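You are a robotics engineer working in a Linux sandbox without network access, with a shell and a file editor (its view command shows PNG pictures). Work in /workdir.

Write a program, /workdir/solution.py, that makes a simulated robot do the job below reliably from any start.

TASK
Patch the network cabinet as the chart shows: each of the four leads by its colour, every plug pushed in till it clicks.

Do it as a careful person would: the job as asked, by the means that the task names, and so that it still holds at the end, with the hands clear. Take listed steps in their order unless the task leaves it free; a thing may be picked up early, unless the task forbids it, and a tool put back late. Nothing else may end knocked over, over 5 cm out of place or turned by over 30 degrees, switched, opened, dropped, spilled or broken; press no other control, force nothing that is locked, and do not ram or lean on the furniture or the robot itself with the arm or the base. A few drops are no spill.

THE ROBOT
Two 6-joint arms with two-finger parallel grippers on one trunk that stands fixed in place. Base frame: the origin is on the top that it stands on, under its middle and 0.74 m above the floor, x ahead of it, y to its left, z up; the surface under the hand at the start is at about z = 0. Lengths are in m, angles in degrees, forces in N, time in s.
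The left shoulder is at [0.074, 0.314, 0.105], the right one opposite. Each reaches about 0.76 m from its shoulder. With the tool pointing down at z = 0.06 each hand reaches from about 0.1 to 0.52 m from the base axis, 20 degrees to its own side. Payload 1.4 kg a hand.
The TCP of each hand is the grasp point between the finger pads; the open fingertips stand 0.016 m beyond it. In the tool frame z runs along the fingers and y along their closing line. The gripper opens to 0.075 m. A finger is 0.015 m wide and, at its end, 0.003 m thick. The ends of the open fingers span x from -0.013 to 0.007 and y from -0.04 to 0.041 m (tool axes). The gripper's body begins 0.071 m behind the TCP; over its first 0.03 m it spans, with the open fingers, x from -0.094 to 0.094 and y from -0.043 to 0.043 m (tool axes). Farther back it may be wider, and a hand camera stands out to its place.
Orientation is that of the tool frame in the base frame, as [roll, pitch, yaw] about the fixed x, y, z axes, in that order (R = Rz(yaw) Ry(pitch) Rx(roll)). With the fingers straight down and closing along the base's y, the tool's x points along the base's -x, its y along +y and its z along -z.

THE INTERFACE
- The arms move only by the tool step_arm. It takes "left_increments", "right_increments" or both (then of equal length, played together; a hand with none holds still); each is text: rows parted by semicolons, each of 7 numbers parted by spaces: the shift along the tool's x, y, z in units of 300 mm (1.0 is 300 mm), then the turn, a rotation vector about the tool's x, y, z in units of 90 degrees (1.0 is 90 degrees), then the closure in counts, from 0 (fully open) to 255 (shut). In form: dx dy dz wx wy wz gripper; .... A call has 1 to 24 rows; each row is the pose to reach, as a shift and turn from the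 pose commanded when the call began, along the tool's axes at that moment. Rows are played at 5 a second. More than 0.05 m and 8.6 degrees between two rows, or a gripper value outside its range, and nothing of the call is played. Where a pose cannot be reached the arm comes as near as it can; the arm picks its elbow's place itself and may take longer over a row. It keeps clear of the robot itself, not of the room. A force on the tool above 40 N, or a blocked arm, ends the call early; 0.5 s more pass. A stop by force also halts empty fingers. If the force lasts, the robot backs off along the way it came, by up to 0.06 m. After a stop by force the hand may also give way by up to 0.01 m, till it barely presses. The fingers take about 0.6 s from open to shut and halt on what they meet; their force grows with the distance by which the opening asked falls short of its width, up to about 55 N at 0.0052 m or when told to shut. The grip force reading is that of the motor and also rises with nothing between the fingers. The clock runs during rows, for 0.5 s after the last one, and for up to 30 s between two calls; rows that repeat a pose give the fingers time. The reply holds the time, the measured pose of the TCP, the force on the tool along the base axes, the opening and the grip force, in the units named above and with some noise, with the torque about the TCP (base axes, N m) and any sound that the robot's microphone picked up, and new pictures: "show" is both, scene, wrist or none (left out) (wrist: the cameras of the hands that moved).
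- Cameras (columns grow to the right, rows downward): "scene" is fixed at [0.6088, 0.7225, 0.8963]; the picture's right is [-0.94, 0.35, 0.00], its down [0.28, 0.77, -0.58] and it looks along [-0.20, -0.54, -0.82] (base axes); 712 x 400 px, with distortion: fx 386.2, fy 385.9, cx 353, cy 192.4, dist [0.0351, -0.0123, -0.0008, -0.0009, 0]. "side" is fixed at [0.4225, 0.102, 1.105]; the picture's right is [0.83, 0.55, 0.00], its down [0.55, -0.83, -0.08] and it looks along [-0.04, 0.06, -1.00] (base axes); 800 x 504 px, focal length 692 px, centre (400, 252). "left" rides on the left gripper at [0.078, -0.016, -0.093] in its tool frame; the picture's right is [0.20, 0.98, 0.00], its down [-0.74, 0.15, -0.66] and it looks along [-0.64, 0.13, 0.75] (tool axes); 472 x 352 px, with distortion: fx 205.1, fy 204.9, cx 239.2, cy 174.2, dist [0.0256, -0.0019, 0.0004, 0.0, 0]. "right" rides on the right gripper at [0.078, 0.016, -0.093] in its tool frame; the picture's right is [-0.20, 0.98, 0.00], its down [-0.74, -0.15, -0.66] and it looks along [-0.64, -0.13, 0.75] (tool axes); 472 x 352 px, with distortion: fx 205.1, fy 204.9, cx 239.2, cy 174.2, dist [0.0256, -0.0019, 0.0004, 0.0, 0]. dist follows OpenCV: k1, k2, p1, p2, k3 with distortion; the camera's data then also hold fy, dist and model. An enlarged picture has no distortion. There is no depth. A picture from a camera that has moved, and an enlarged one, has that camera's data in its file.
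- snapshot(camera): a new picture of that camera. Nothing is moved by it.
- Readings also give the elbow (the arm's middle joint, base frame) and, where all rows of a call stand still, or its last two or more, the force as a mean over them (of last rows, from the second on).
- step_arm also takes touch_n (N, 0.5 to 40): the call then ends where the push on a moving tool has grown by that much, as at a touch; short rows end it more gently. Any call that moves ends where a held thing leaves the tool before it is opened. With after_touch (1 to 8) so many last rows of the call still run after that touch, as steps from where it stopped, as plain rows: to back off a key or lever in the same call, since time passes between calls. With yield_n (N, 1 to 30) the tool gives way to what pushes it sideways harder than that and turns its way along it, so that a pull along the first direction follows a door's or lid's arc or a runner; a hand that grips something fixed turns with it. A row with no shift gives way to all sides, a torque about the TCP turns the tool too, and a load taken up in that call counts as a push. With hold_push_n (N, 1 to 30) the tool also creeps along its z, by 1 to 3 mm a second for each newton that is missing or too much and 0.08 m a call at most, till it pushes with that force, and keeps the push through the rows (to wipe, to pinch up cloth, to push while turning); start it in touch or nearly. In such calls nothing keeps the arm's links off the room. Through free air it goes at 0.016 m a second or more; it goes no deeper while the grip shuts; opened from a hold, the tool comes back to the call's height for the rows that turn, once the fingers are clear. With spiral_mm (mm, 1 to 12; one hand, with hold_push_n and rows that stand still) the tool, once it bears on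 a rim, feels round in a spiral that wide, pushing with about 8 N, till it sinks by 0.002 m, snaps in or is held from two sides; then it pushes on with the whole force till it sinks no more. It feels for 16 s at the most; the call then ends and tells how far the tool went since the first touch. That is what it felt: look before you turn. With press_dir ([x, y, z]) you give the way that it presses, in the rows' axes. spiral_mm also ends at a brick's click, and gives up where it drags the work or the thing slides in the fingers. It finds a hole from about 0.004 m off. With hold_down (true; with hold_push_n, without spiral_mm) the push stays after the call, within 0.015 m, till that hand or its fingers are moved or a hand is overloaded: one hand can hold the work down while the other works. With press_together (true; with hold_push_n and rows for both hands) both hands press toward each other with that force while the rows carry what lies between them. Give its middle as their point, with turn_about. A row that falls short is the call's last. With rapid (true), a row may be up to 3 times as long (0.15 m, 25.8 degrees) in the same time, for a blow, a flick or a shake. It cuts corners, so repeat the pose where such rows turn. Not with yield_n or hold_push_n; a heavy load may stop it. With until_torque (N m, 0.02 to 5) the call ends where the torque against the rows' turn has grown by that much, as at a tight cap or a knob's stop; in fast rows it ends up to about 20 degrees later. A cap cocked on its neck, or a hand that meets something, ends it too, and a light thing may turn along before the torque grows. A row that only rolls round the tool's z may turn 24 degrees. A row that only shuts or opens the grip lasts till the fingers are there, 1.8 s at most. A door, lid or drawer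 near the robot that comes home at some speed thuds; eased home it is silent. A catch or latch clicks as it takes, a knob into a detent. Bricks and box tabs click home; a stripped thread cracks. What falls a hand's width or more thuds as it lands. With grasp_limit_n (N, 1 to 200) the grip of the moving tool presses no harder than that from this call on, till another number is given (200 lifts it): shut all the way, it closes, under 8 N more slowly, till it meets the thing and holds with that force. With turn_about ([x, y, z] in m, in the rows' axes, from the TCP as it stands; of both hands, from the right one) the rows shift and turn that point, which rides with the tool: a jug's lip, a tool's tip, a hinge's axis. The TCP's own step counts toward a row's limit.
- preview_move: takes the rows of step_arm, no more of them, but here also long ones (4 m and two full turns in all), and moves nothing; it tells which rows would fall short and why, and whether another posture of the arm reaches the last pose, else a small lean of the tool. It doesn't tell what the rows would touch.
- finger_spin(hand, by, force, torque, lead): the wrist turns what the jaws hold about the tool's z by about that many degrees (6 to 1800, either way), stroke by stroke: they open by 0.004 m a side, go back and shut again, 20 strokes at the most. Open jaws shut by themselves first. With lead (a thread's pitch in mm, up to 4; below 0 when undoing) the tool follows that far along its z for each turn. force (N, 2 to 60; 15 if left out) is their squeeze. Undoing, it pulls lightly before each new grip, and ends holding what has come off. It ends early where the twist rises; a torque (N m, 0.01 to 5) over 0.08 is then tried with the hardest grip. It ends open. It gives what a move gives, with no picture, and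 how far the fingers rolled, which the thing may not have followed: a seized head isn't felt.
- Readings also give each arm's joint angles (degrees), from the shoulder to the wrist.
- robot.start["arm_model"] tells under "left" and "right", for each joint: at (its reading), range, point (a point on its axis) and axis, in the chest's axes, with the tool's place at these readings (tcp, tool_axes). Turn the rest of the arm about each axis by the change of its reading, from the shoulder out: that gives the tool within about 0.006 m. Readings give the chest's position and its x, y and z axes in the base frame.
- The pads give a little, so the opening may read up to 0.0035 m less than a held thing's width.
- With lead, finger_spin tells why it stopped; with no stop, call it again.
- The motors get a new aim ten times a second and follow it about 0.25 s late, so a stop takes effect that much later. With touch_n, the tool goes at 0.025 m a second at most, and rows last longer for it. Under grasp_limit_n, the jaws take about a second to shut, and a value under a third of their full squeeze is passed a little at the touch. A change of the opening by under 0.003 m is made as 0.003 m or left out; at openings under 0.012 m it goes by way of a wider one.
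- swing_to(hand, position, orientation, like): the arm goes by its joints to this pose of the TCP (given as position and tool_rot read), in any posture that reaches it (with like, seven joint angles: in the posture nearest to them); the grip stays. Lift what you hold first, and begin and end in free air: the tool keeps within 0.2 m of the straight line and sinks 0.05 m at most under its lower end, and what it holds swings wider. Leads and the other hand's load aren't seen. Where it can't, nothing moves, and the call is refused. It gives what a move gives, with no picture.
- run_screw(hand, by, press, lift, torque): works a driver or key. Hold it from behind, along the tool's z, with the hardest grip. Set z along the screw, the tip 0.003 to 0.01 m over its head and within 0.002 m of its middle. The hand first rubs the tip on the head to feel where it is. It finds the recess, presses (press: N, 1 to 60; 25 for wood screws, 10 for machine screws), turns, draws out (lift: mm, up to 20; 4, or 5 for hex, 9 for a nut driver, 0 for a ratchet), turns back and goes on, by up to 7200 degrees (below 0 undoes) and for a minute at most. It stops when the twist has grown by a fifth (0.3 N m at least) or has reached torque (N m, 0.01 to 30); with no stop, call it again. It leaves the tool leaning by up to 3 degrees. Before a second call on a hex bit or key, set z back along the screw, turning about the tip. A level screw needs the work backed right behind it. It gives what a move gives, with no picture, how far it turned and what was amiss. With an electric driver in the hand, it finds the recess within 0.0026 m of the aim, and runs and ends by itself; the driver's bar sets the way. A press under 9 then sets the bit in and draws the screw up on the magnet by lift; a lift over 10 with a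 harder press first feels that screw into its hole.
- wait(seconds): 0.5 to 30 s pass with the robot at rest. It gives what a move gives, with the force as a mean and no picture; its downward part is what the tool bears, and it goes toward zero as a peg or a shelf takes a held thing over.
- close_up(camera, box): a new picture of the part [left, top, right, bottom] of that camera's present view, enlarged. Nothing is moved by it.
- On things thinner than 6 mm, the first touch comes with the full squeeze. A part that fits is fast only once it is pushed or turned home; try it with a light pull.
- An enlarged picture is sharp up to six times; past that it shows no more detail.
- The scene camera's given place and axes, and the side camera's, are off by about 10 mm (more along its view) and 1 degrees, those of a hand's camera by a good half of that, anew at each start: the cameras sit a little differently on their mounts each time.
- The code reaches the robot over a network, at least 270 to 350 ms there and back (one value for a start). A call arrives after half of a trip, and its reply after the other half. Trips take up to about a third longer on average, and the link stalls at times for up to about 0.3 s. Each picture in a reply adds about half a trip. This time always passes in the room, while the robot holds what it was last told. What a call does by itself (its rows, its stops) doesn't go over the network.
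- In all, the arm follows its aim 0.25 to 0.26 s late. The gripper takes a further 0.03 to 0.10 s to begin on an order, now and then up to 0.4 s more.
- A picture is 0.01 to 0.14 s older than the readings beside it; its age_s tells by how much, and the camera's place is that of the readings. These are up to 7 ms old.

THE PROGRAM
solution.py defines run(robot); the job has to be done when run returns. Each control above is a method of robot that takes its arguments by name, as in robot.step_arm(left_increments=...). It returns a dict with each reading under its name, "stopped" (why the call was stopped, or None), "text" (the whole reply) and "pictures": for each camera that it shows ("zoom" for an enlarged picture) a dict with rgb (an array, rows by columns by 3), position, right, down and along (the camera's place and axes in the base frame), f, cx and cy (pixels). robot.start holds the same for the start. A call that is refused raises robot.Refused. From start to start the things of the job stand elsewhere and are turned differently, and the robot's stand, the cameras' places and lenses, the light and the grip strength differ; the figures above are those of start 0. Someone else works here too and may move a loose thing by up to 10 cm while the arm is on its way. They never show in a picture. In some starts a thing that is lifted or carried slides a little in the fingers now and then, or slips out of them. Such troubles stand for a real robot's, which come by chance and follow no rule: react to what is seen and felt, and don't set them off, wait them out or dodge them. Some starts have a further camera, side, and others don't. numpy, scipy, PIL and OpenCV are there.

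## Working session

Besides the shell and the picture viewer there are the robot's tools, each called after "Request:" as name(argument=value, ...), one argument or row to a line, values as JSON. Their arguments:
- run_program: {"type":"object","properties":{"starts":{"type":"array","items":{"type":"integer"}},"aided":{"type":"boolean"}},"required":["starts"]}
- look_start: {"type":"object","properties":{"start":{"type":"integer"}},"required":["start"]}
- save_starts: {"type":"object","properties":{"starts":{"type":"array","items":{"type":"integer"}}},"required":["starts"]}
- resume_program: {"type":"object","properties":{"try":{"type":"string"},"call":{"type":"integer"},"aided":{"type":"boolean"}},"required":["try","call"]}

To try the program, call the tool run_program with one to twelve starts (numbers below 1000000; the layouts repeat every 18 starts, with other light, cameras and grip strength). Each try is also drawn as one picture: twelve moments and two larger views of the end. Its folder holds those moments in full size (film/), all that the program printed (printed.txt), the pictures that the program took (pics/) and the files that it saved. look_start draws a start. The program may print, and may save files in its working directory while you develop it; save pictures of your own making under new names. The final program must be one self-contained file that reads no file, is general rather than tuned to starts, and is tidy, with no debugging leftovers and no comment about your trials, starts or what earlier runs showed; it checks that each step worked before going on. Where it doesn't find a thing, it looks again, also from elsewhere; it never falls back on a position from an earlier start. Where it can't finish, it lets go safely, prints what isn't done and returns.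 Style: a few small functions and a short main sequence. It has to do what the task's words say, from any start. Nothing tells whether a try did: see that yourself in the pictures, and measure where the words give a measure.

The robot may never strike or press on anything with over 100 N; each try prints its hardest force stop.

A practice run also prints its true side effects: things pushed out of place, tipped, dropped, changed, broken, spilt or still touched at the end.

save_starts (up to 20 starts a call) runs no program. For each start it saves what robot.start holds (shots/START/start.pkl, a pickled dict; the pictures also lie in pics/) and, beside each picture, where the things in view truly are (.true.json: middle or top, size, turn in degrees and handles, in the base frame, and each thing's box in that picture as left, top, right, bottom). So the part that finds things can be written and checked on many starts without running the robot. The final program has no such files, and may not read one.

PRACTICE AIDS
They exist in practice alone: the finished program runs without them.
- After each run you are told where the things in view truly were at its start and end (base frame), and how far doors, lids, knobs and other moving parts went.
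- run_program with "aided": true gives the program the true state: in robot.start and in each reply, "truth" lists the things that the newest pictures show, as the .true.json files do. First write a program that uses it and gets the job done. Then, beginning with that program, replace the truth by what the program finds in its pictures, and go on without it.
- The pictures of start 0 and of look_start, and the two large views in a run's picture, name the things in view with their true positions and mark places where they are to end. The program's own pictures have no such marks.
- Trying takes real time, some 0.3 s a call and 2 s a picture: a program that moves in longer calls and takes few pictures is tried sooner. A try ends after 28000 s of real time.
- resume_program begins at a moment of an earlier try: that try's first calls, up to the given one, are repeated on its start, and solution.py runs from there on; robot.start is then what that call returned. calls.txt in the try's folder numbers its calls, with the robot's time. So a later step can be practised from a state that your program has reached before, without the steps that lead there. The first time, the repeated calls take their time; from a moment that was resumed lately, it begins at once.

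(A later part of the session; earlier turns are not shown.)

```bash
cd /workdir && cat src/c_cabinet.py src/d_calibrate.py
```

```text
# ------------------------------------------------------------------ seeing the cabinet

FACE = 42  # height of the boxes' tops
TRAY, SWITCH, PANEL, SUPPLY = (-150, 150, -95, 95), (-120, 120, -78, -14), (-137, 53, 18, 82), (66, 138, 18, 82)
SOCKETS = {'UPLINK': (-90, -40), '1': (-35, -40), '2': (20, -40), 'POWER': (85, -40), 'LINE IN': (-112, 45),
           'LIVING': (-66, 45), 'BEDROOM': (-20, 45), 'WALL PAD': (26, 45), 'DC OUT': (100, 45)}
ROUND = ('POWER', 'DC OUT')


def socket_place(name):
    return np.array([*SOCKETS[name], FACE], float)


def balanced(view):
    """The picture with the table's grey brought to (1, 1, 1)."""
    rgb = view.rgb.astype(np.float32)
    light = rgb.min(axis=2)
    grey = (light > .6 * np.percentile(light, 90)) & (light > .75 * rgb.max(axis=2))
    return rgb / (np.median(rgb[grey], axis=0) if grey.any() else 200)


def blueness(rgb):
    red, green, blue = np.moveaxis(rgb, -1, 0)
    return np.clip(np.minimum(blue - red, 2 * (blue - green)) / (blue + red + .1) / .25 - .2, 0, 1)


def inside(points, box, margin=0):
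    x, y = points[..., 0], points[..., 1]
    return (x > box[0] - margin) & (x < box[1] + margin) & (y > box[2] - margin) & (y < box[3] + margin)


def guess_cabinet(view):
    """Where the pattern of the three boxes fits the picture best, as (score, the cabinet's frame)."""
    step, rgb = 5, balanced(view)
    points = grid(Pose((*SHOULDER[view.hand.side][:2] + (250, 0), FACE)), 400, 450, step)
    blue = view.sample(blueness(rgb), points)
    dark = view.sample(np.clip(1.6 - 2 * rgb.max(axis=2), 0, 1) * (1 - blueness(rgb)), points)
    white = view.sample(np.clip(4 * rgb.min(axis=2) - 2.6, 0, 1), points)
    best = (0, None)
    for yaw in range(-180, 0, 4):
        spots = upright(0, 0, yaw).local(grid(Pose(), 180, 180, step))
        switch, panel, supply = (inside(spots, box).astype(np.float32) for box in (SWITCH, PANEL, SUPPLY))
        around = inside(spots, (-150, 150, -125, 100)) & ~inside(spots, (-125, 125, -100, -10))
        score = (cv2.filter2D(blue, -1, (switch - 1.5 * around).astype(np.float32)) + .3 * cv2.filter2D(white, -1, panel)
                 + .3 * cv2.filter2D(dark, -1, supply)) / switch.sum()
        row, column = np.unravel_index(score.argmax(), score.shape)
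        if score.max() > best[0]:
            best = (score.max(), upright(*points[row, column, :2], yaw))
    return best


def socket_contrast(view, points, step, is_round):
    """For each of a grid's points: how much darker a socket there is than its rim, in the mean and on its worst side."""
    grey = view.sample(np.log(view.rgb.mean(axis=2, dtype=np.float32) + 20), points)
    x, y, _ = np.moveaxis(grid(Pose(), 9, 7, step), -1, 0)
    across = abs(x) - abs(y) - (0 if is_round else 2)
    out = np.hypot(x, y) - 3.1 if is_round else np.maximum(abs(x) - 6.5, abs(y) - 4.5)
    edge = out * np.exp(-.5 * (out / max(.6, step)) ** 2)
    sides = []
    for part in ((across > 0) & (x > 0), (across > 0) & (x < 0), (across <= 0) & (y > 0), (across <= 0) & (y < 0)):
        rim, hole = np.maximum(edge * part, 0), np.maximum(-edge * part, 0)
        sides.append(cv2.filter2D(grey, -1, (rim / rim.sum() - hole / hole.sum()).astype(np.float32)))
    seen = cv2.erode(view.shows(points).astype(np.uint8), np.ones(x.shape, np.uint8))
    return np.mean(sides, axis=0) * seen, np.min(sides, axis=0) * seen


def peak(score):
    """Row and column of a map's highest point, between the samples."""
    row, column = np.unravel_index(score[1:-1, 1:-1].argmax(), np.subtract(score.shape, 2))
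    lines = score[row:row + 3, column + 1], score[row + 1, column:column + 3]
    return np.array([row, column]) + 1 + [np.clip((a - c) / min(2 * (a - 2 * b + c), -1e-9), -1, 1) for a, b, c in lines]


def find_socket(view, cabinet, name, radius, shift=(0, 0, 0)):
    """The pixel of a socket's middle, looked for within `radius` of where it should be, or None."""
    step = .25
    frame = Pose(cabinet(socket_place(name) + shift), cabinet.R)
    points = grid(frame, radius + 9, radius + 9, step)
    mean, worst = socket_contrast(view, points, step, name in ROUND)
    near = np.linalg.norm(points - frame.p, axis=-1) < radius
    spot = peak(np.where(near, mean + worst, 0))
    row, column = np.round(spot).astype(int)
    if worst[row, column] < max(.04, .35 * mean[row, column]) or not near[row - 1:row + 2, column - 1:column + 2].all():
        return None
    spot = peak(mean[row - 3:row + 4, column - 3:column + 4]) + (row - 3, column - 3)
    return view.project(points[0, 0] + step * frame.R[:, :2] @ spot[::-1])


def find_sockets(view, cabinet, search):
    """Pixels of the sockets by name; the whole pattern may lie up to `search` from where it should."""
    points = grid(cabinet @ Pose(FACE * Z), 150 + search, 80 + search, 1)
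    maps = [np.clip(socket_contrast(view, points, 1, kind)[1], 0, .25) for kind in (False, True)]
    maps = [cv2.GaussianBlur(cv2.dilate(each, np.ones((5, 5), np.uint8)), (0, 0), 1.5) for each in maps]
    places, best = np.array([socket_place(name) - FACE * Z for name in SOCKETS]), (-1, None)
    for yaw in np.linspace(-.25, .25, 9) * search:
        for scale in 1 + np.linspace(-.003, .003, 7) * search:
            for squeeze in 1 + np.linspace(-.003, .003, 3) * search:
                moved = np.round(places * (scale, scale * squeeze, 0) @ rotation(yaw * Z).T).astype(int)
                total = sum(maps[name in ROUND][80 + v:81 + v + 2 * search, 150 + u:151 + u + 2 * search]
                            for name, (u, v, _) in zip(SOCKETS, moved))
                if total.max() > best[0]:
                    row, column = np.unravel_index(total.argmax(), total.shape)
                    best = (total.max(), moved + (column - search, row - search, 0) - places)
    found = {name: find_socket(view, cabinet, name, 5, shift) for name, shift in zip(SOCKETS, best[1])}
    return {name: pixel for name, pixel in found.items() if pixel is not None}


def socket_errors(view, cabinet, sockets, pose):
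    places = cabinet([socket_place(name) for name in sockets])
    return (view.project(places, pose) - list(sockets.values())).ravel()


def agreeing(view, cabinet, sockets):
    """Those of the found sockets that fit one pose of the camera, and the cabinet's frame as they show it."""
    while len(sockets) >= 5:
        def misfit(x):
            return np.r_[socket_errors(view, cabinet, sockets, view.pose @ Pose(x[:3], rotation(x[3:]))), x / np.repeat([60, 10], 3)]
        fit = least_squares(misfit, np.zeros(6))
        errors = np.linalg.norm(fit.fun[:-6].reshape(-1, 2), axis=1)
        if errors.max() < .5 + view.f / 1000:
            return sockets, view.pose @ (view.pose @ Pose(fit.x[:3], rotation(fit.x[3:]))).inverse() @ cabinet
        sockets = {name: pixel for (name, pixel), error in zip(sockets.items(), errors) if error < errors.max()}
    return {}, None


def match_sockets(view, cabinet, search):
    """The pixels of five or more sockets by name, or nothing."""
    for radius in (search, 4):
        sockets, cabinet = agreeing(view, cabinet, find_sockets(view, cabinet, radius)) if cabinet else ({}, None)
    return sockets
# ------------------------------------------------------------------ calibration

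def fingertip(views, point):
    """The pixel of the finger's end near a point of the tool, from views with the same opening."""
    size, fine = 30, 4
    near = views[0].project(point, views[0].hand.mount)
    bright = np.max([view.rgb.max(axis=2) for view in views], axis=0)
    patch = cv2.getRectSubPix(bright, (2 * size + 1,) * 2, tuple(near), patchType=cv2.CV_32F)
    patch = cv2.resize(patch, None, fx=fine, fy=fine, interpolation=cv2.INTER_CUBIC)
    dark, light = np.percentile(patch, [3, 70])
    parts = cv2.connectedComponents((patch < .55 * dark + .45 * light).astype(np.uint8))[1]
    rows, columns = np.nonzero(parts == np.bincount(parts[-1], parts[-1] > 0).argmax())
    end = rows < rows.min() + 4 * fine
    return near + (np.array([columns[end].mean(), rows[end].mean()]) + .5) / fine - .5 - size


def fingertips(views):
    """Points of the tool and their pixels: the ends of the open fingers and of the shut ones."""
    opened, shut = [view for view in views if view.gap > 72], [view for view in views if view.gap < 3]
    seen = [(opened, (3, -38.8, 14.5)), (opened, (3, 38.8, 14.5)), (shut, (3, 0, 14.5))]
    return [(point, fingertip(group, point)) for group, point in seen if group]


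def calibrate(hand, cabinet, sightings, tips=()):
    """Fits the joints' offsets, the camera's seat and the cabinet's place to the sockets and fingertips seen.

    Gives the cabinet's frame and the largest error, in pixels, that is left at a fingertip.
    """
    def parts(x):
        return x[:6], hand.given_mount @ Pose(x[6:9], rotation(x[9:12])), cabinet @ upright(*x[12:15]), x[15:].reshape(-1, 6)

    def misfit(x):
        offsets, mount, frame, plays = parts(x)
        errors = [hand.views[0].project(point, mount) - pixel for point, pixel in tips]
        errors += [socket_errors(view, frame, sockets, forward(hand.side, view.q + offsets + play)[0] @ mount)
                   for (view, sockets), play in zip(sightings, plays)]
        return np.r_[np.concatenate(errors) / .2, x[:12] / np.repeat([1.5, 1.5, 8, .6], 3), x[12:15] / 100, x[15:] / .2]

    rough = least_squares(misfit, np.zeros(15 + 6 * len(sightings)), loss='soft_l1')
    fit = least_squares(misfit, rough.x, loss='cauchy', f_scale=2)
    hand.offsets, hand.mount, cabinet, plays = parts(fit.x)
    for (view, _), play in zip(sightings, plays):
        view.play = play
        view.place()
    return cabinet, .2 * abs(fit.fun[:2 * len(tips)]).max(initial=0)


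def correct(view, cabinet, sockets):
    """Corrects a view's pose for the play in the joints, by the sockets that it shows."""
    def misfit(play):
        pose = forward(view.hand.side, view.q + view.hand.offsets + play)[0] @ view.hand.mount
        return np.r_[socket_errors(view, cabinet, sockets, pose) / (.1 + view.f / 2000), play / .3]

    view.play = least_squares(misfit, np.zeros(6), loss='soft_l1').x
    view.place()


# ------------------------------------------------------------------ the chart

COLOURS = ('yellow', 'green', 'red', 'black')
BOARD = Pose(R=rotation(62 * X))  # the chart's face; the chart's frame is at the middle of its lower edge


def on_chart(points):
    """Where the chart draws these points of the cabinet, in the chart's frame."""
    return BOARD(np.asarray(points, float) * (1.3, 1.3, 0) + (0, 129, 0))


def colour_map(view, colour):
    """How much each pixel is of a lead's colour, from 0 to 1."""
    red, green, blue = np.moveaxis(balanced(view), -1, 0)
    top = np.maximum(np.maximum(red, green), blue)
    if colour == 'black':
        return np.clip((.37 - top - np.maximum(blue - red - .04, 0)) / .14, 0, 1)
    lead = {'yellow': np.minimum(red, green) - blue - 2 * np.maximum(abs(red - green) - .2 * top, 0),
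            'green': 1.4 * (green - np.maximum(red, blue)), 'red': red - 1.3 * np.maximum(green, blue) + .15 * top}[colour]
    return np.clip((lead / (top + .15) - .15) / .22, 0, 1)


def find_chart(views, cabinet):
    """The chart's frame, from the blue and the dark field of its drawing, and how well they fit."""
    spots = grid(Pose(), 150, 96, 12).reshape(-1, 3)
    weights = np.array([inside(spots, SWITCH) - .7 * ~inside(spots, SWITCH, 4), .6 * inside(spots, SUPPLY) - .3 * (
        inside(spots, SUPPLY, 16) & ~inside(spots, SUPPLY, 4))])
    maps = []
    for view in views:
        free = ~view.gripper() & ~view.covered([cabinet(block(*TRAY, 0, FACE))])
        blue, dark = blueness(balanced(view)), np.clip(2.1 - 4 * balanced(view).max(axis=2), 0, 1)
        maps.append([cv2.GaussianBlur(each * free, (0, 0), 1.5) for each in (blue, dark * (1 - blue))])

    def best_of(places):
        points = np.array([(cabinet @ upright(*place))(on_chart(spots)) for place in places])
        scores = sum(view.sample(each, points) @ weight for view, pair in zip(views, maps) for each, weight in zip(pair, weights))
        return places[scores.argmax()], scores.max() / inside(spots, SWITCH).sum()

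    place, score = best_of(np.mgrid[-300:301:20, 90:370:15, -45:46:7.5].reshape(3, -1).T)
    place, score = best_of(place + np.mgrid[-18:19:3, -15:16:3, -7.5:8:1.5].reshape(3, -1).T)
    return cabinet @ upright(*place), score


def read_chart(views, chart):
    """The sockets that the chart joins for each colour, as (back row, front row), or None where it is not plain."""
    dot = (np.linalg.norm(grid(Pose(), 6, 6, 1), axis=-1) <= 6).astype(np.float32)
    plan = {}
    for colour in COLOURS:
        shades = [(view, colour_map(view, colour) * ~view.gripper()) for view in views]
        for row in (1, -1):
            names = [name for name in SOCKETS if SOCKETS[name][1] * row > 0 and (name in ROUND) == (colour == 'black')]
            spots = {name: chart(on_chart(grid(Pose(socket_place(name)), 24, 28, 1))) for name in names}
            scores = sorted((max(cv2.filter2D(view.sample(shade, spots[name]), -1, dot / dot.sum())[6:-6, 6:-6].max()
                                 for view, shade in shades), name) for name in names)
            if len(names) > 1 and scores[-1][0] < max(.4, 1.25 * scores[-2][0]):
                return None
            plan[colour] = (*plan.get(colour, ()), scores[-1][1])
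    return plan if len(set(sum(plan.values(), ()))) == 8 else None
```

```bash
cd /workdir && cat src/e_plug.py src/f_room.py src/g_survey.py
```

```text
# ------------------------------------------------------------------ seeing a plug
# A plug's frame is at the middle of its body, with x toward the nose and y across its width.

def ring(x, radius):
    return np.array([(x, radius * np.cos(a), radius * np.sin(a)) for a in np.radians(np.arange(0, 360, 30))])


def plug_parts(colour, rolled=False):
    """Corners of a plug's body, of the sleeve behind it and of its nose."""
    half = np.array([14, 6 if colour == 'black' else 7, 6])
    body = np.vstack([block(-1, 1, -1, 1, -1, 1) * (half - .8 + .8 * axis) for axis in (X, Y, Z)])
    nose = np.vstack([block(14, 25.5, -6, 6, -4, 4), block(27, 27, -6, 6, -2.5, 2.5)])
    parts = body, np.vstack([ring(-14, 4), ring(-24, 2.8)]), np.vstack([ring(14, 2.75), ring(24, 2.75)]) if colour == 'black' else nose
    return [part[:, [0, 2, 1]] if rolled else part for part in parts]


def outside(corners, pixels):
    """How far the pixels lie outside the convex outline of the corners; below 0 they are inside."""
    hull = corners[cv2.convexHull(corners.astype(np.float32), returnPoints=False).ravel()]
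    normals = (np.roll(hull, -1, axis=0) - hull)[:, ::-1] * (1, -1)
    normals /= np.linalg.norm(normals, axis=1, keepdims=True) + 1e-9
    return (pixels @ normals.T - (hull * normals).sum(axis=1)).max(axis=1)


class Patch:
    """The pixels of a view around a plug, with how much each is of the lead's colour."""

    def __init__(self, view, shade, hidden, parts, plug, blur):
        self.view, self.parts = view, parts
        scale = view.f / max(view.pose.local(plug.p)[2], 50)
        self.blur = max(blur * scale, .7)
        step = max(int(self.blur), 1)
        corners = view.project(plug(np.vstack(parts)))
        low, high = (np.clip(edge, 0, view.size).astype(int) for edge in (corners.min(0) - 12 * scale, corners.max(0) + 12 * scale))
        pixels = np.mgrid[low[0]:high[0]:step, low[1]:high[1]:step].reshape(2, -1).T
        body, sleeve = (outside(view.project(plug(part)), pixels) for part in parts[:2])
        cable = outside(view.project(plug(np.vstack([ring(-23, 3), ring(-45, 12)]))), pixels)
        keep = (np.minimum(body, sleeve) < 2 * scale + 2 * self.blur) & (cable > self.blur) & ~hidden[pixels[:, 1], pixels[:, 0]]
        self.pixels = pixels[keep]
        seen, free = (cv2.GaussianBlur(each.astype(np.float32), (0, 0), self.blur) for each in (shade * ~hidden, ~hidden))
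        self.shade = (seen / (free + 1e-6))[self.pixels[:, 1], self.pixels[:, 0]]
        self.area = (step / scale) ** 2

    def misfit(self, plug):
        """For each pixel, by how much its colour differs from that of a plug at this pose; weighted by its area."""
        body, sleeve, nose = (.5 - .5 * np.tanh(.85 * outside(self.view.project(plug(part)), self.pixels) / self.blur)
                              for part in self.parts)
        in_front = np.clip(plug.local(self.view.pose.p)[0] - 14, 0, 1)
        return (np.maximum(body, sleeve) * (1 - in_front * nose) - self.shade) * self.area ** .5


def fit_plug(sights, parts, plug, spread, blurs=(4, 2, 1, .4), also=lambda plug: []):
    """Fits a plug's pose to (view, colour map, hidden mask) triples; `spread` is how unsure its shifts and turns are.

    Gives the pose, the area that the colour does not match, and the area seen.
    """
    x, spread = np.zeros(6), np.asarray(spread, float)

    def moved(x):
        return plug @ Pose(x[:3] * spread[:3], rotation(x[3:] * spread[3:]))

    for blur in blurs:
        patches = [Patch(*sight, parts, moved(x), blur) for sight in sights]
        x = least_squares(lambda x: np.concatenate([*(patch.misfit(moved(x)) for patch in patches), .5 * x, also(moved(x))]),
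                          x, ftol=1e-3, max_nfev=15).x
    return (moved(x), sum((patch.misfit(moved(x)) ** 2).sum() for patch in patches),
            sum(len(patch.pixels) * patch.area for patch in patches))


def sight(view, colour):
    """The view, its colour map, and the mask of where a plug is hidden or cannot be told from the fingers."""
    light = cv2.blur(balanced(view).max(axis=2), (3, 3))
    return view, colour_map(view, colour), view.gripper(False) | view.gripper() & (light < .45) | (light < .17) & (colour != 'black')


def edge_strength(view, shades, point, across):
    """How sharp a step the picture has at the line from point - across to point + across."""
    line = view.project(np.linspace(point - across, point + across, 24))
    normal = unit(line[-1] - line[0])[::-1] * (1, -1) * view.f / 550
    pixels = (line + np.array([-3, -1, 1, 3])[:, None, None] * normal).astype(np.float32)
    a, b, c, d = cv2.remap(shades, pixels[..., 0], pixels[..., 1], cv2.INTER_LINEAR).mean(axis=1)
    return max(np.linalg.norm(c - b) - min(np.linalg.norm(b - a), np.linalg.norm(d - c)), 0)


def tilted_to_edges(view, plug, parts, span):
    """The plug's pose, turned about its upper front edge until its upper rear edge and its nose's end fit the picture."""
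    body, _, nose = parts
    up = np.sign(plug.local(view.pose.p)[2])
    top, end = up * (body[:, 2].max() - .3), nose[nose[:, 2] > nose[:, 2].max() - .01].max(axis=0)
    edges = ((-13.7, 0, top), body[:, 1].max() - 2), (end * (1, 0, up), max(end[1] - 1, 1))
    hinge, shades = Pose((13.7, 0, top)), np.log(view.rgb.astype(np.float32) + 15)
    poses = [plug @ hinge @ Pose(R=rotation(turn * Y)) @ hinge.inverse() for turn in np.arange(-span, span + .1, .5)]
    strengths = np.array([[edge_strength(view, shades, pose(point), half * pose.R[:, 1]) for point, half in edges] for pose in poses])
    return poses[cv2.GaussianBlur(np.tanh(strengths / .5) @ [[1], [.7]], (1, 0), 0, sigmaY=3).argmax()]


def droop(pose):
    """The angle of a plug in the tool's frame, from the fingers' direction toward the camera's side."""
    return heading(pose.R[[2, 0], 0])


def fit_held(view, colour, parts):
    """The pose in the tool's frame of the plug between the fingers, or None."""
    sights, spread = [sight(view, colour)], np.array([6, .5, 6, .7, 15, .7])
    starts = [view.tool @ Pose(PINCH, rotation((angle - 90) * Y)) @ Pose(7 * X) for angle in (20, 50, 85)]
    plug, wrong, area = min((fit_plug(sights, parts, start, spread) for start in starts), key=lambda fit: fit[1] / (fit[2] + 1))
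    if area < 100 or wrong > .04 * area:
        return None
    rough = view.tool.inverse() @ plug
    if droop(rough) > 65:
        return rough
    for span in (22, 6):
        plug = fit_plug(sights, parts, tilted_to_edges(view, plug, parts, span), spread * (1, 1, 1, 1, .01, 1), (.6, .3))[0]
    fine = view.tool.inverse() @ plug
    return fine if droop(fine) < 44 or droop(rough) < 40 else rough

# ------------------------------------------------------------------ moving about

BALLS = np.array([(-25, 0, -10, 10), (-55, 0, -30, 13), (-83, -30, -52, 15), (-83, 30, -52, 15), (-45, -25, -75, 25),
                  (-45, 25, -75, 25), (0, -25, -80, 20), (0, 25, -80, 20), (-35, 0, -120, 45), (50, 0, -100, 18),
                  (88, -12, -100, 18), (88, 12, -100, 18), (-44, 0, -166, 42)], float)  # the hand: centre and radius
CRUISE = 140  # the height at which the hand travels


class Cell:
    """The working arm and what is known of the things around it."""

    def __init__(self, hand, cabinet):
        self.hand, self.cabinet, self.chart = hand, cabinet, None
        self.plugged, self.last_seen = {}, {}

    @property
    def front(self):
        """The heading from the cabinet's back to its front."""
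        return heading(-self.cabinet.R[:, 1])

    def homeward(self, point):
        """The heading from a point to the shoulder."""
        return heading(SHOULDER[self.hand.side] - point)

    def boxes(self):
        """The things to keep clear of, each as a frame and the limits of a box in it."""
        boxes = [(Pose(), (-2e3, 2e3, -2e3, 2e3, -99, 0)), (Pose(), (-42, 42, -42, 42, 0, 60)), (Pose(), (-22, 22, -22, 22, 0, 900)),
                 (Pose(SHOULDER['left']), (-40, 40, -40, 40, -105, 30)), (Pose(SHOULDER['right']), (-40, 40, -40, 40, -105, 30))]
        walls = (-150, 150, -95, -92), (-150, 150, 92, 95), (-150, -147, -95, 95), (147, 150, -95, 95)
        boxes += [(self.cabinet, (*wall, 0, 25)) for wall in walls] + [(self.cabinet, (*box, 0, FACE)) for box in (SWITCH, PANEL, SUPPLY)]
        boxes += [(self.cabinet @ Pose(socket_place(name)), (-7, 7, -6, 6, 0, 50)) for name in self.plugged]
        return boxes + ([(self.chart @ BOARD, (-225, 225, 0, 315, -150, 8))] if self.chart else [])

    def room(self, points):
        """How far these points are from the nearest thing."""
        gaps = []
        for frame, limits in self.boxes():
            local = frame.local(points)
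            gaps.append(np.linalg.norm(np.maximum(np.maximum(limits[::2] - local, local - limits[1::2]), 0), axis=-1))
        return np.min(gaps, axis=0)

    def clearance(self, q):
        """The room around the hand, but for its fingertips, and the wrist at these joint angles."""
        tool, wrist = forward(self.hand.side, q)
        points = np.vstack([tool(BALLS[:, :3]), wrist((-74, 0, 0))])
        return (self.room(points) - np.r_[BALLS[:, 3], 40]).min()

    def allows(self, pose, room=2):
        return self.hand.margin(pose) > 1.5 and self.clearance(joints_for(self.hand.side, pose)) > room

    def raised(self, pose, height, inward=0):
        """The pose lifted to a height and drawn toward the shoulder, leaning outward as far as the arm needs."""
        out = unit((pose.p - SHOULDER[self.hand.side]) * (1, 1, 0))
        place = pose.p + max(height - pose.p[2], 0) * Z - inward * out
        for lean in (0, 5, -5, 10, -10, 15, 20, 25, 30, 40, 50):
            lifted = Pose(place, rotation(lean * np.cross(out, Z)) @ pose.R)
            if self.hand.margin(lifted) > 1:
                return lifted
        return None

    def travel(self, goal, height=CRUISE):
        """Goes up, across and down to the goal, drawing the arm in where the chart is in the way."""
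        side, start = self.hand.side, self.hand.target
        best = (-np.inf, None)
        for inward in ((0, 0), (0, 70), (70, 0), (70, 70), (70, 150), (150, 70), (150, 150), (230, 230)):
            stops = [start, self.raised(start, height), self.raised(start, height, inward[0]),
                     self.raised(goal, height, inward[1]), self.raised(goal, height), goal]
            stops = [joints_for(side, stop) for stop in stops if stop]
            legs = [by_joints(side, a, b) for a, b in zip(stops, stops[1:]) if abs(a - b).max() > .05]
            path = sum(legs, [])
            room = min(self.clearance(q) for q in [stops[-1], *path])
            best = max(best, (room, path), key=lambda each: each[0])
            if room > min(20, self.clearance(stops[0]) - 1, self.clearance(stops[-1]) - 1):
                break
        if best[0] < min(0, self.clearance(joints_for(side, start)) - 2):
            raise Trouble('the way is blocked')
        if best[1] and self.hand.follow(best[1])['stopped']:
            raise Trouble('the arm was stopped on its way')


# ------------------------------------------------------------------ the first look

def go_by_joints(hand, q):
    if hand.follow(by_joints(hand.side, joints_for(hand.side, hand.target), np.asarray(q, float)))['stopped']:
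        raise Trouble('the arm was stopped on its way')


def lookout(hand, point, lowest=0):
    """Joint angles, with the arm drawn in, at which the camera has a point in the free half of its picture."""
    def miss(q):
        tool = forward(hand.side, q)[0]
        local = (tool @ hand.mount).local(point)
        return abs(local[1] / local[2] + .36) + max(lowest - tool.p[2], 0)

    swivel = np.clip(heading(point - SHOULDER[hand.side]), -140, 140)
    return min((np.array([swivel, -25, elbow, 86, 90, 0]) for elbow in range(64, 116, 2)), key=miss)


def draw_in(hand):
    """Shuts the fingers and lifts the hand from its start to near the shoulder."""
    hand.grip(0)
    swivel = hand.q[0] + np.sign(SHOULDER[hand.side][1]) * 6
    go_by_joints(hand, (swivel, -20, 105, 85, 90, 0))
    go_by_joints(hand, (swivel, -25, 88, 86, 90, 0))


def sight_cabinet(hand, point):
    """Looks toward a point and then at what seems to be the cabinet; gives its frame, the view and its sockets."""
    go_by_joints(hand, lookout(hand, point))
    score, cabinet = guess_cabinet(hand.look())
    if score > .5:
        go_by_joints(hand, lookout(hand, cabinet.p))
        view = hand.look(cabinet.p + FACE * Z, 1.5)
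        cabinet = guess_cabinet(view)[1]
        sockets = match_sockets(view, cabinet, 30)
        if len(sockets) >= 7:
            return cabinet, view, sockets
    return None


def choose_hand(hands):
    """The hand whose arm faces the cabinet, and its sighting of the cabinet. The other arm turns aside."""
    for inward, far in ((15, 300), (-20, 230), (40, 230), (-20, 380), (45, 380)):
        for hand in hands:
            sighting = sight_cabinet(hand, upright(*SHOULDER[hand.side][:2], -inward * np.sign(SHOULDER[hand.side][1]))(far * X))
            if sighting:
                main, other = sorted(hands, key=lambda each: abs(sighting[0].local(SHOULDER[each.side])[0]))
                sighting = sighting if main is hand else sight_cabinet(main, sighting[0].p)
            if sighting:
                go_by_joints(other, (60 * np.sign(SHOULDER[other.side][1]), -25, 88, 86, 90, 0))
                return main, sighting
    raise Trouble('the cabinet is not to be seen')


def study_chart(cell):
    """Finds the chart and reads it."""
    hand, views, middle = cell.hand, [], cell.cabinet((-50, 280, 110))
    for aside in (0, -90, 90):
        go_by_joints(hand, lookout(hand, middle + cell.cabinet.R @ (aside, 0, 30)))
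        views.append(hand.look(middle, 1.4))
        cell.chart, score = find_chart(views, cell.cabinet)
        plan = score > .4 * len(views) and read_chart(views, cell.chart)
        if plan:
            return plan
    raise Trouble('the chart cannot be read')


def measure_arm(cell, sightings):
    """Looks at the sockets and the fingertips from many sides and calibrates the arm by them."""
    hand = cell.hand
    for shift in ((0, 0, 0), (25, -20, 10), (-25, -35, 5)):
        for closure, place, turn, lean in ((0, (0, -70, 150), 0, 10), (0, (-110, -60, 130), -45, 15), (0, (110, -60, 130), 45, 15),
                                           (0, (0, -10, 130), 0, 35), (255, (-70, 10, 110), 30, 5), (255, (70, 10, 110), -30, 5),
                                           (255, (0, -30, 120), 0, 20)):
            pose = cell.raised(Pose(cell.cabinet(np.add(place, shift)), tool_axes(cell.front + turn, lean)), 0)
            if pose and cell.allows(pose, 15):
                hand.closure = closure
                cell.travel(pose, place[2])
                view = hand.look()
                sightings.append((view, match_sockets(view, cell.cabinet, 20)))
        sightings = [each for each in sightings if each[1]]
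        cell.cabinet, error = calibrate(hand, cell.cabinet, sightings, fingertips(hand.views))
        if len(sightings) >= 5 and error < 1.2:
            return
    raise Trouble('the arm could not be calibrated')


def survey(robot):
    """Gives the cell and the sockets for each lead."""
    hands = [Hand(robot, side) for side in SHOULDER]
    for hand in hands:
        draw_in(hand)
    hand, (cabinet, view, sockets) = choose_hand(hands)
    cell = Cell(hand, calibrate(hand, cabinet, [(view, sockets)])[0])
    plan = study_chart(cell)
    measure_arm(cell, [(view, sockets)])
    return cell, plan
```

```bash
cd /workdir && cat src/h_search.py src/i_handle.py src/y_main.py
```

```text
# ------------------------------------------------------------------ finding a plug

def resting_place(cell, view, pixel):
    """Where a plug lies that is seen at this pixel: on one of the boxes, or else on the table."""
    ray = view.ray(pixel)
    high, low = (view.pose.p + ray * (height - view.pose.p[2]) / min(ray[2], -.01) for height in (FACE + 6, 6))
    return high if any(inside(cell.cabinet.local(high), box) for box in (SWITCH, PANEL, SUPPLY)) else low


def plug_spots(cell, view, colour):
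    """Places where the picture has a lone patch of the colour that is as thick as a plug, the likeliest first."""
    known = [cell.cabinet(socket_place(name) + block(-8, 8, -6, 6, 0, 38 * (name in cell.plugged))) for name in SOCKETS]
    shade = colour_map(view, colour) * ~(view.gripper() | view.covered([*known, (cell.chart @ BOARD)(block(-225, 225, 0, 315, 0, 1))]))
    depth = cv2.distanceTransform((cv2.resize(shade, None, fx=3, fy=3) > .5).astype(np.uint8), cv2.DIST_L2, 5) / 3
    rated, spots = [], []
    for row, column in np.argwhere((depth > 1) & (depth == cv2.dilate(depth, np.ones((9, 9))))):
        point = resting_place(cell, view, (np.array([column, row]) - 1) / 3)
        thickness = 2 * depth[row, column] * view.pose.local(point)[2] / view.f
        if 8.5 < thickness < 24 and np.linalg.norm(point - SHOULDER[view.hand.side]) < 800:
            around = view.sample(shade, point + ring(0, 24)[None] @ view.pose.R[:, [2, 0, 1]].T).mean()
            rated += [(abs(thickness - 15) / 15 + around + inside(cell.cabinet.local(point), TRAY, 15), point)] if around < .45 else []
    for _, point in sorted(rated, key=lambda each: each[0]):
        if all(np.linalg.norm(point - spot) > 24 for spot in spots):
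            spots.append(point)
    return spots


def fit_lying(view, colour, spot):
    """The pose of the plug that lies at about this spot, or None."""
    sights, spread = [sight(view, colour)], (10, 10, 4, 15, 10, 20)

    def best(fits):
        return min(fits, key=lambda fit: (fit[1] + 1) / (fit[2] + 1))

    rough = best(fit_plug(sights, plug_parts(colour), upright(*spot[:2], yaw, spot[2]), spread, (4, 2)) for yaw in range(0, 180, 45))[0]
    plug, wrong, area = best(fit_plug(sights, plug_parts(colour, rolled), upright(*rough.p[:2], heading(rough.R[:, 0]) + flip, spot[2]), spread)
                             for flip in (0, 180) for rolled in (False, True)[:1 + (colour != 'black')])
    return plug if area > 350 and wrong < .04 * area and plug.p[2] > -20 else None


def plugs_in_sight(cell, colour, near=None):
    """The free plugs of a colour that the camera sees from here, one by one; with `near`, the nearest first."""
    hand = cell.hand
    view = hand.look()
    spots = plug_spots(cell, view, colour)
    for spot in (spots if near is None else sorted(spots, key=lambda spot: np.linalg.norm(spot - near)))[:5]:
        plug = fit_lying(hand.look(spot, np.clip(np.linalg.norm(spot - view.pose.p) / 70, 2.4, 6)), colour, spot)
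        if plug:
            yield plug


def viewpoints(cell, near):
    """Poses from which to look for a plug: first with the arm drawn in, then from over the table."""
    shoulder = SHOULDER[cell.hand.side] * (1, 1, 0)
    points = [upright(*shoulder[:2], cell.homeward(cell.cabinet.p) + turn)(-far * X) for turn in (-100, -45, 0, 45, 100) for far in (400, 230)]
    for point in sorted(points, key=lambda point: np.linalg.norm(point - near)):
        yield forward(cell.hand.side, lookout(cell.hand, point, CRUISE))[0]
    points = [cell.cabinet((u, v, 165)) for u in (-340, -220, -80, 80, 220, 340) for v in (-130, 20)]
    for point in sorted(points, key=lambda point: np.linalg.norm(point - near)):
        yield cell.raised(Pose(point, tool_axes(cell.homeward(point), 10)), 0)


def find_plugs(cell, colour, near):
    """The free plugs of a lead, looked for first around a point."""
    wanted = 2 - list(cell.plugged.values()).count(colour)
    for pose in viewpoints(cell, near):
        if pose and cell.allows(pose, 15):
            cell.travel(pose)
            plugs = list(islice(plugs_in_sight(cell, colour), wanted))
            if plugs:
                return plugs
    raise Trouble('no free %s plug is to be seen' % colour)


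# ------------------------------------------------------------------ taking a plug

LIGHT, FIRM = 4, 50  # grips: a plug can turn in the light one
OPEN = 32  # the fingers' gap around a plug
GRIP_AT = np.array([-6, 0, 0])  # the point of a plug that is pinched
TIPS = np.array([(0, sign * (OPEN / 2 + out), z) for sign in (1, -1) for out, z in ((1, 8), (5, -8))])  # the open fingers
AWKWARD = 20  # a grasp that costs more only serves to lay the plug anew


def pinching(point, axes):
    """The tool's pose with its pinch at a point."""
    return Pose(point - axes @ PINCH, axes)


def best_grasp(cell, plug):
    """The cost and pose of the best grasp. It is cheap with the camera over the nose and the hand about upright."""
    options = [(reverse / 4 + max(2.2 * lean, -lean / 2) + 1.2 * abs(aside) + abs(skew) / 2.5, reverse + skew, lean, aside)
               for reverse in (0, 180) for skew in (0, -14, 14, -28, 28) for lean in (0, -8, 6, -16, 14, -24, 22, 30, 40)
               for aside in (0, -8, 8, -16, 16, -28, 28)]
    for cost, turn, lean, aside in sorted(options):
        facing = heading(plug.R[:, 0]) + turn
        grasp = pinching(plug(GRIP_AT), rotation(aside * upright(0, 0, facing).R[:, 0]) @ tool_axes(facing, lean))
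        if cell.allows(grasp) and cell.allows(grasp + 22 * Z) and cell.room(grasp(TIPS) + 5 * Z).min() > 1:
            return cost, grasp
    return np.inf, None


def approach(cell, colour, plug):
    """Brings the open fingers over a plug. Gives the plug's pose as seen from there, and its grasp's cost and pose."""
    cell.hand.closure = int(255 * (1 - OPEN / 75))
    for _ in range(4):
        grasp = best_grasp(cell, plug)[1]
        if not grasp:
            raise Trouble('the plug cannot be reached')
        hover = cell.raised(grasp + 35 * Z, 0) or grasp + 22 * Z
        cell.travel(hover, CRUISE if cell.hand.pose.apart(hover)[0] > 40 else 0)
        plug = next(plugs_in_sight(cell, colour, plug.p), None)
        if not plug:
            raise Trouble('the plug is no longer where it was')
        cell.last_seen[colour] = plug.p
        cost, better = best_grasp(cell, plug)
        if better and np.less(better.apart(grasp), (25, 25)).all():
            return plug, cost, better
    raise Trouble('the plug does not stay where it is seen')


def take(cell, grasp):
    """Sets the fingers down around a plug, grips it lightly and lifts it."""
    hand = cell.hand
    hand.line(grasp + 14 * Z)
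    hand.settle(grasp + 14 * Z, 1.2, 3)
    hand.line(hand.target + (-19 * Z), 5, touch_n=8)
    hand.line(Pose(hand.target.p * (1, 1, 0) + hand.pose.p[2] * Z, hand.target.R))
    hand.grip(0, LIGHT)
    hand.line(hand.target + 20 * Z, 10)
    if not 9 < hand.gap < 19:
        raise Trouble('the fingers have missed the plug')


def let_go(hand):
    hand.grip(OPEN)
    hand.line(hand.target @ Pose(-35 * Z), 10)


def lay_down(cell, colour, axes, nose, height=8):
    """Lays the held plug beside the cabinet where it is easy to take. At the tool's `axes` its nose has the heading `nose`."""
    hand, last = cell.hand, cell.last_seen[colour]
    anchors = [cell.cabinet(socket_place(name)) for name, each in cell.plugged.items() if each == colour]
    places = [cell.cabinet((u, v, height)) for u in range(-300, 301, 30) for v in range(-240, 91, 30)]
    places = [place for place in places if np.linalg.norm(place - last) > 25 and not inside(cell.cabinet.local(place), TRAY, 45)]
    options = [(np.linalg.norm(place - last) + .5 * abs(turn) + sum(3 * max(np.linalg.norm(place - each) - 230, 0) for each in anchors), turn, place)
               for place in places for turn in range(-180, 180, 15) if abs(wrap(nose + turn - cell.homeward(place))) < 70]
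    for _, turn, place in sorted(options, key=lambda option: option[0]):
        goal, again = pinching(place, rotation(turn * Z) @ axes), pinching(place, tool_axes(nose + turn, 0))
        if hand.margin(again + 35 * Z) > 15 and cell.allows(again, 15) and cell.allows(goal) and cell.allows(goal + 25 * Z):
            cell.travel(goal + 20 * Z, 125 if inside(cell.cabinet.local(hand.pose.p), TRAY, 20) else 70)
            hand.line(goal, 5, touch_n=8)
            cell.last_seen[colour] = place
            break
    let_go(hand)


class Held:
    """The plug between the fingers: its pose in the tool's frame, as last seen."""

    def __init__(self, hand, colour):
        self.hand, self.colour = hand, colour
        self.rolled = colour != 'black' and hand.gap < 13.2  # gripped by its broad faces
        self.parts = plug_parts(colour, self.rolled)
        self.measure()

    def measure(self):
        self.pose = 9 < self.hand.gap < 16 and fit_held(self.hand.look(self.hand.pose((0, 0, 18)), 3.2), self.colour, self.parts)
        if not self.pose:
            raise Trouble('the plug does not sit well in the fingers')
        self.tip, self.angle = self.pose(self.parts[2][:, 0].max() * X), droop(self.pose)

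    def tip_at(self, point, facing, tilt=0):
        """The tool's pose that has the plug's tip at a point and its nose `tilt` from straight down."""
        axes = tool_axes(facing, self.angle - tilt)
        return Pose(point - axes @ self.tip, axes)


def fetch(cell, colour, name):
    """Finds a free plug of the lead and takes it. One that lies awkwardly is first laid anew."""
    for _ in range(4):
        plugs = find_plugs(cell, colour, cell.last_seen.get(colour, cell.cabinet(socket_place(name) * (9, 0, 0))))
        plug, cost, grasp = approach(cell, colour, min(plugs, key=lambda plug: best_grasp(cell, plug)[0]))
        take(cell, grasp)
        if cost < AWKWARD:
            return Held(cell.hand, colour)
        lay_down(cell, colour, grasp.R, heading(grasp.R[:, 0] * np.sign(grasp.R[:, 0] @ plug.R[:, 0])))
    raise Trouble('the plug keeps lying awkwardly')


# ------------------------------------------------------------------ plugging in

def turning_path(cell, held, u, beyond):
    """Poses that set the plug's tip against the back of the switch and carry the hand over it, `beyond` past upright."""
    back, tilt = cell.cabinet.R[:, 1], max(min(47 - 4 * held.rolled, held.angle - 12), held.angle - 48)
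    start = held.tip_at(cell.cabinet((u, SWITCH[3] + 4 + held.rolled, FACE - 12)), cell.front, tilt)
    reach, path = start(PINCH) - start(held.tip), [start + 12 * back + 22 * Z, start]
    for part in (.25, .5, .75, 1):
        pinch = start(held.tip) + rotation(part * tilt * cell.cabinet.R[:, 0]) @ reach - beyond * part ** .5 * (back + .3 * Z)
        path.append(pinching(pinch, tool_axes(cell.front, 14 + (held.angle - tilt - 14) * (1 - part ** 2))))
    return path + [path[-1] + (beyond + 6) * back, path[-1] + (beyond + 8) * back + 26 * Z]


def turn_nose_down(cell, held, name):
    """Turns the plug between the fingers until it points nearly along them."""
    hand, wish = cell.hand, SOCKETS[name][0] + 20 * np.sign(cell.cabinet.local(cell.last_seen[held.colour])[0])
    spots = sorted(range(-105, 106, 5), key=lambda u: abs(u - wish) - 6 * min([30] + [abs(u - SOCKETS[each][0]) for each in cell.plugged]))
    for _ in range(4):
        paths = (turning_path(cell, held, u, 11) for u in spots)
        path = next((path for path in paths if all(cell.allows(pose, -3) for pose in path)), None)
        if not path:
            break
        cell.travel(path[0], CRUISE if hand.pose.apart(path[0])[0] > 60 else 0)
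        hand.settle(path[0], 1.5)
        path = [pose + (hand.target.p - hand.pose.p) for pose in path]
        hand.trace(sum((straight(a, b, 4, 4) for a, b in zip([hand.target] + path[1:], path[1:])), []))
        held.measure()
        if held.angle < 38:
            return
    raise Trouble('the plug cannot be turned nose down')


def locate_socket(cell, name):
    """Where the hand has to think the socket, by the sockets that its camera sees from here."""
    view, place = cell.hand.look(), cell.cabinet(socket_place(name))
    free = [each for each in SOCKETS if each not in cell.plugged and view.shows(cell.cabinet(socket_place(each)), 10)]
    sockets = {each: find_socket(view, cell.cabinet, each, 6) for each in free}
    sockets = {each: pixel for each, pixel in sockets.items() if pixel is not None}
    if not sockets:
        return place
    believed = view.tool
    correct(view, cell.cabinet, sockets)
    return believed(view.tool.local(place))


def press(hand, force, rows=None, **options):
    """Pushes straight down and tells whether something has clicked."""
    hand.trace(rows or [hand.target] * 10, hold_push_n=force, press_dir=[float(part) for part in hand.aim.R.T @ -Z], **options)
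    hand.aim = hand.reading
    return hand.clicked


def insert(cell, held, name):
    """Lines the upright plug up over its socket and pushes it in until it clicks."""
    hand, socket = cell.hand, cell.cabinet(socket_place(name))
    side = 90 * np.sign(SOCKETS[name][0])
    turns = (side, -side) if held.rolled else (0, side / 3, -side / 3) if name in ROUND else (0,)
    facing = next((cell.front + turn for turn in turns
                   if all(cell.allows(held.tip_at(socket + z * Z, cell.front + turn), -8) for z in (-12, 14))), None)
    if facing is None:
        raise Trouble('the socket is out of reach')
    hand.grip(0, FIRM)
    cell.travel(held.tip_at(socket + 15 * Z, facing), 130)
    for _ in range(3):
        held.measure()
        hand.settle(held.tip_at(socket + 14 * Z, facing), 2)
        hand.settle(held.tip_at(locate_socket(cell, name) + 4 * Z, facing), .7)
        hand.clicked = False
        hand.line(hand.target + (-9 * Z), 3, touch_n=5)
        if press(hand, 28, spiral_mm=5):
            return let_go(hand)
        hand.line(hand.target + (socket[2] + 14 - hand.pose(held.tip)[2]) * Z, 5)
    raise Trouble('the plug does not click in')


# ------------------------------------------------------------------ the job

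def free_hand(cell, colour):
    """Lays down what the fingers hold and lifts the hand clear."""
    hand = cell.hand
    if hand.closure == 255 and hand.gap > 8:
        hand.line(hand.target + 15 * Z, 8)
        lay_down(cell, colour, tool_axes(0, -20), 0, 26)
    else:
        let_go(hand)


def connect(cell, colour, name):
    """Puts a free plug of the lead into a socket."""
    try:
        held = fetch(cell, colour, name)
        turn_nose_down(cell, held, name)
        insert(cell, held, name)
        cell.plugged[name] = colour
    except Trouble as trouble:
        print('%s plug for %s: %s' % (colour, name, trouble))
        free_hand(cell, colour)


ORDER = ('green', 'red', 'yellow', 'black')


def run(robot):
    cell, plan = survey(robot)
    for colour in ORDER:
        for name in plan[colour]:
            for _ in range(3):
                if name not in cell.plugged:
                    connect(cell, colour, name)
    cell.travel(forward(cell.hand.side, lookout(cell.hand, cell.cabinet.p, CRUISE))[0])
    print('not done:', [name for names in plan.values() for name in names if name not in cell.plugged])
```

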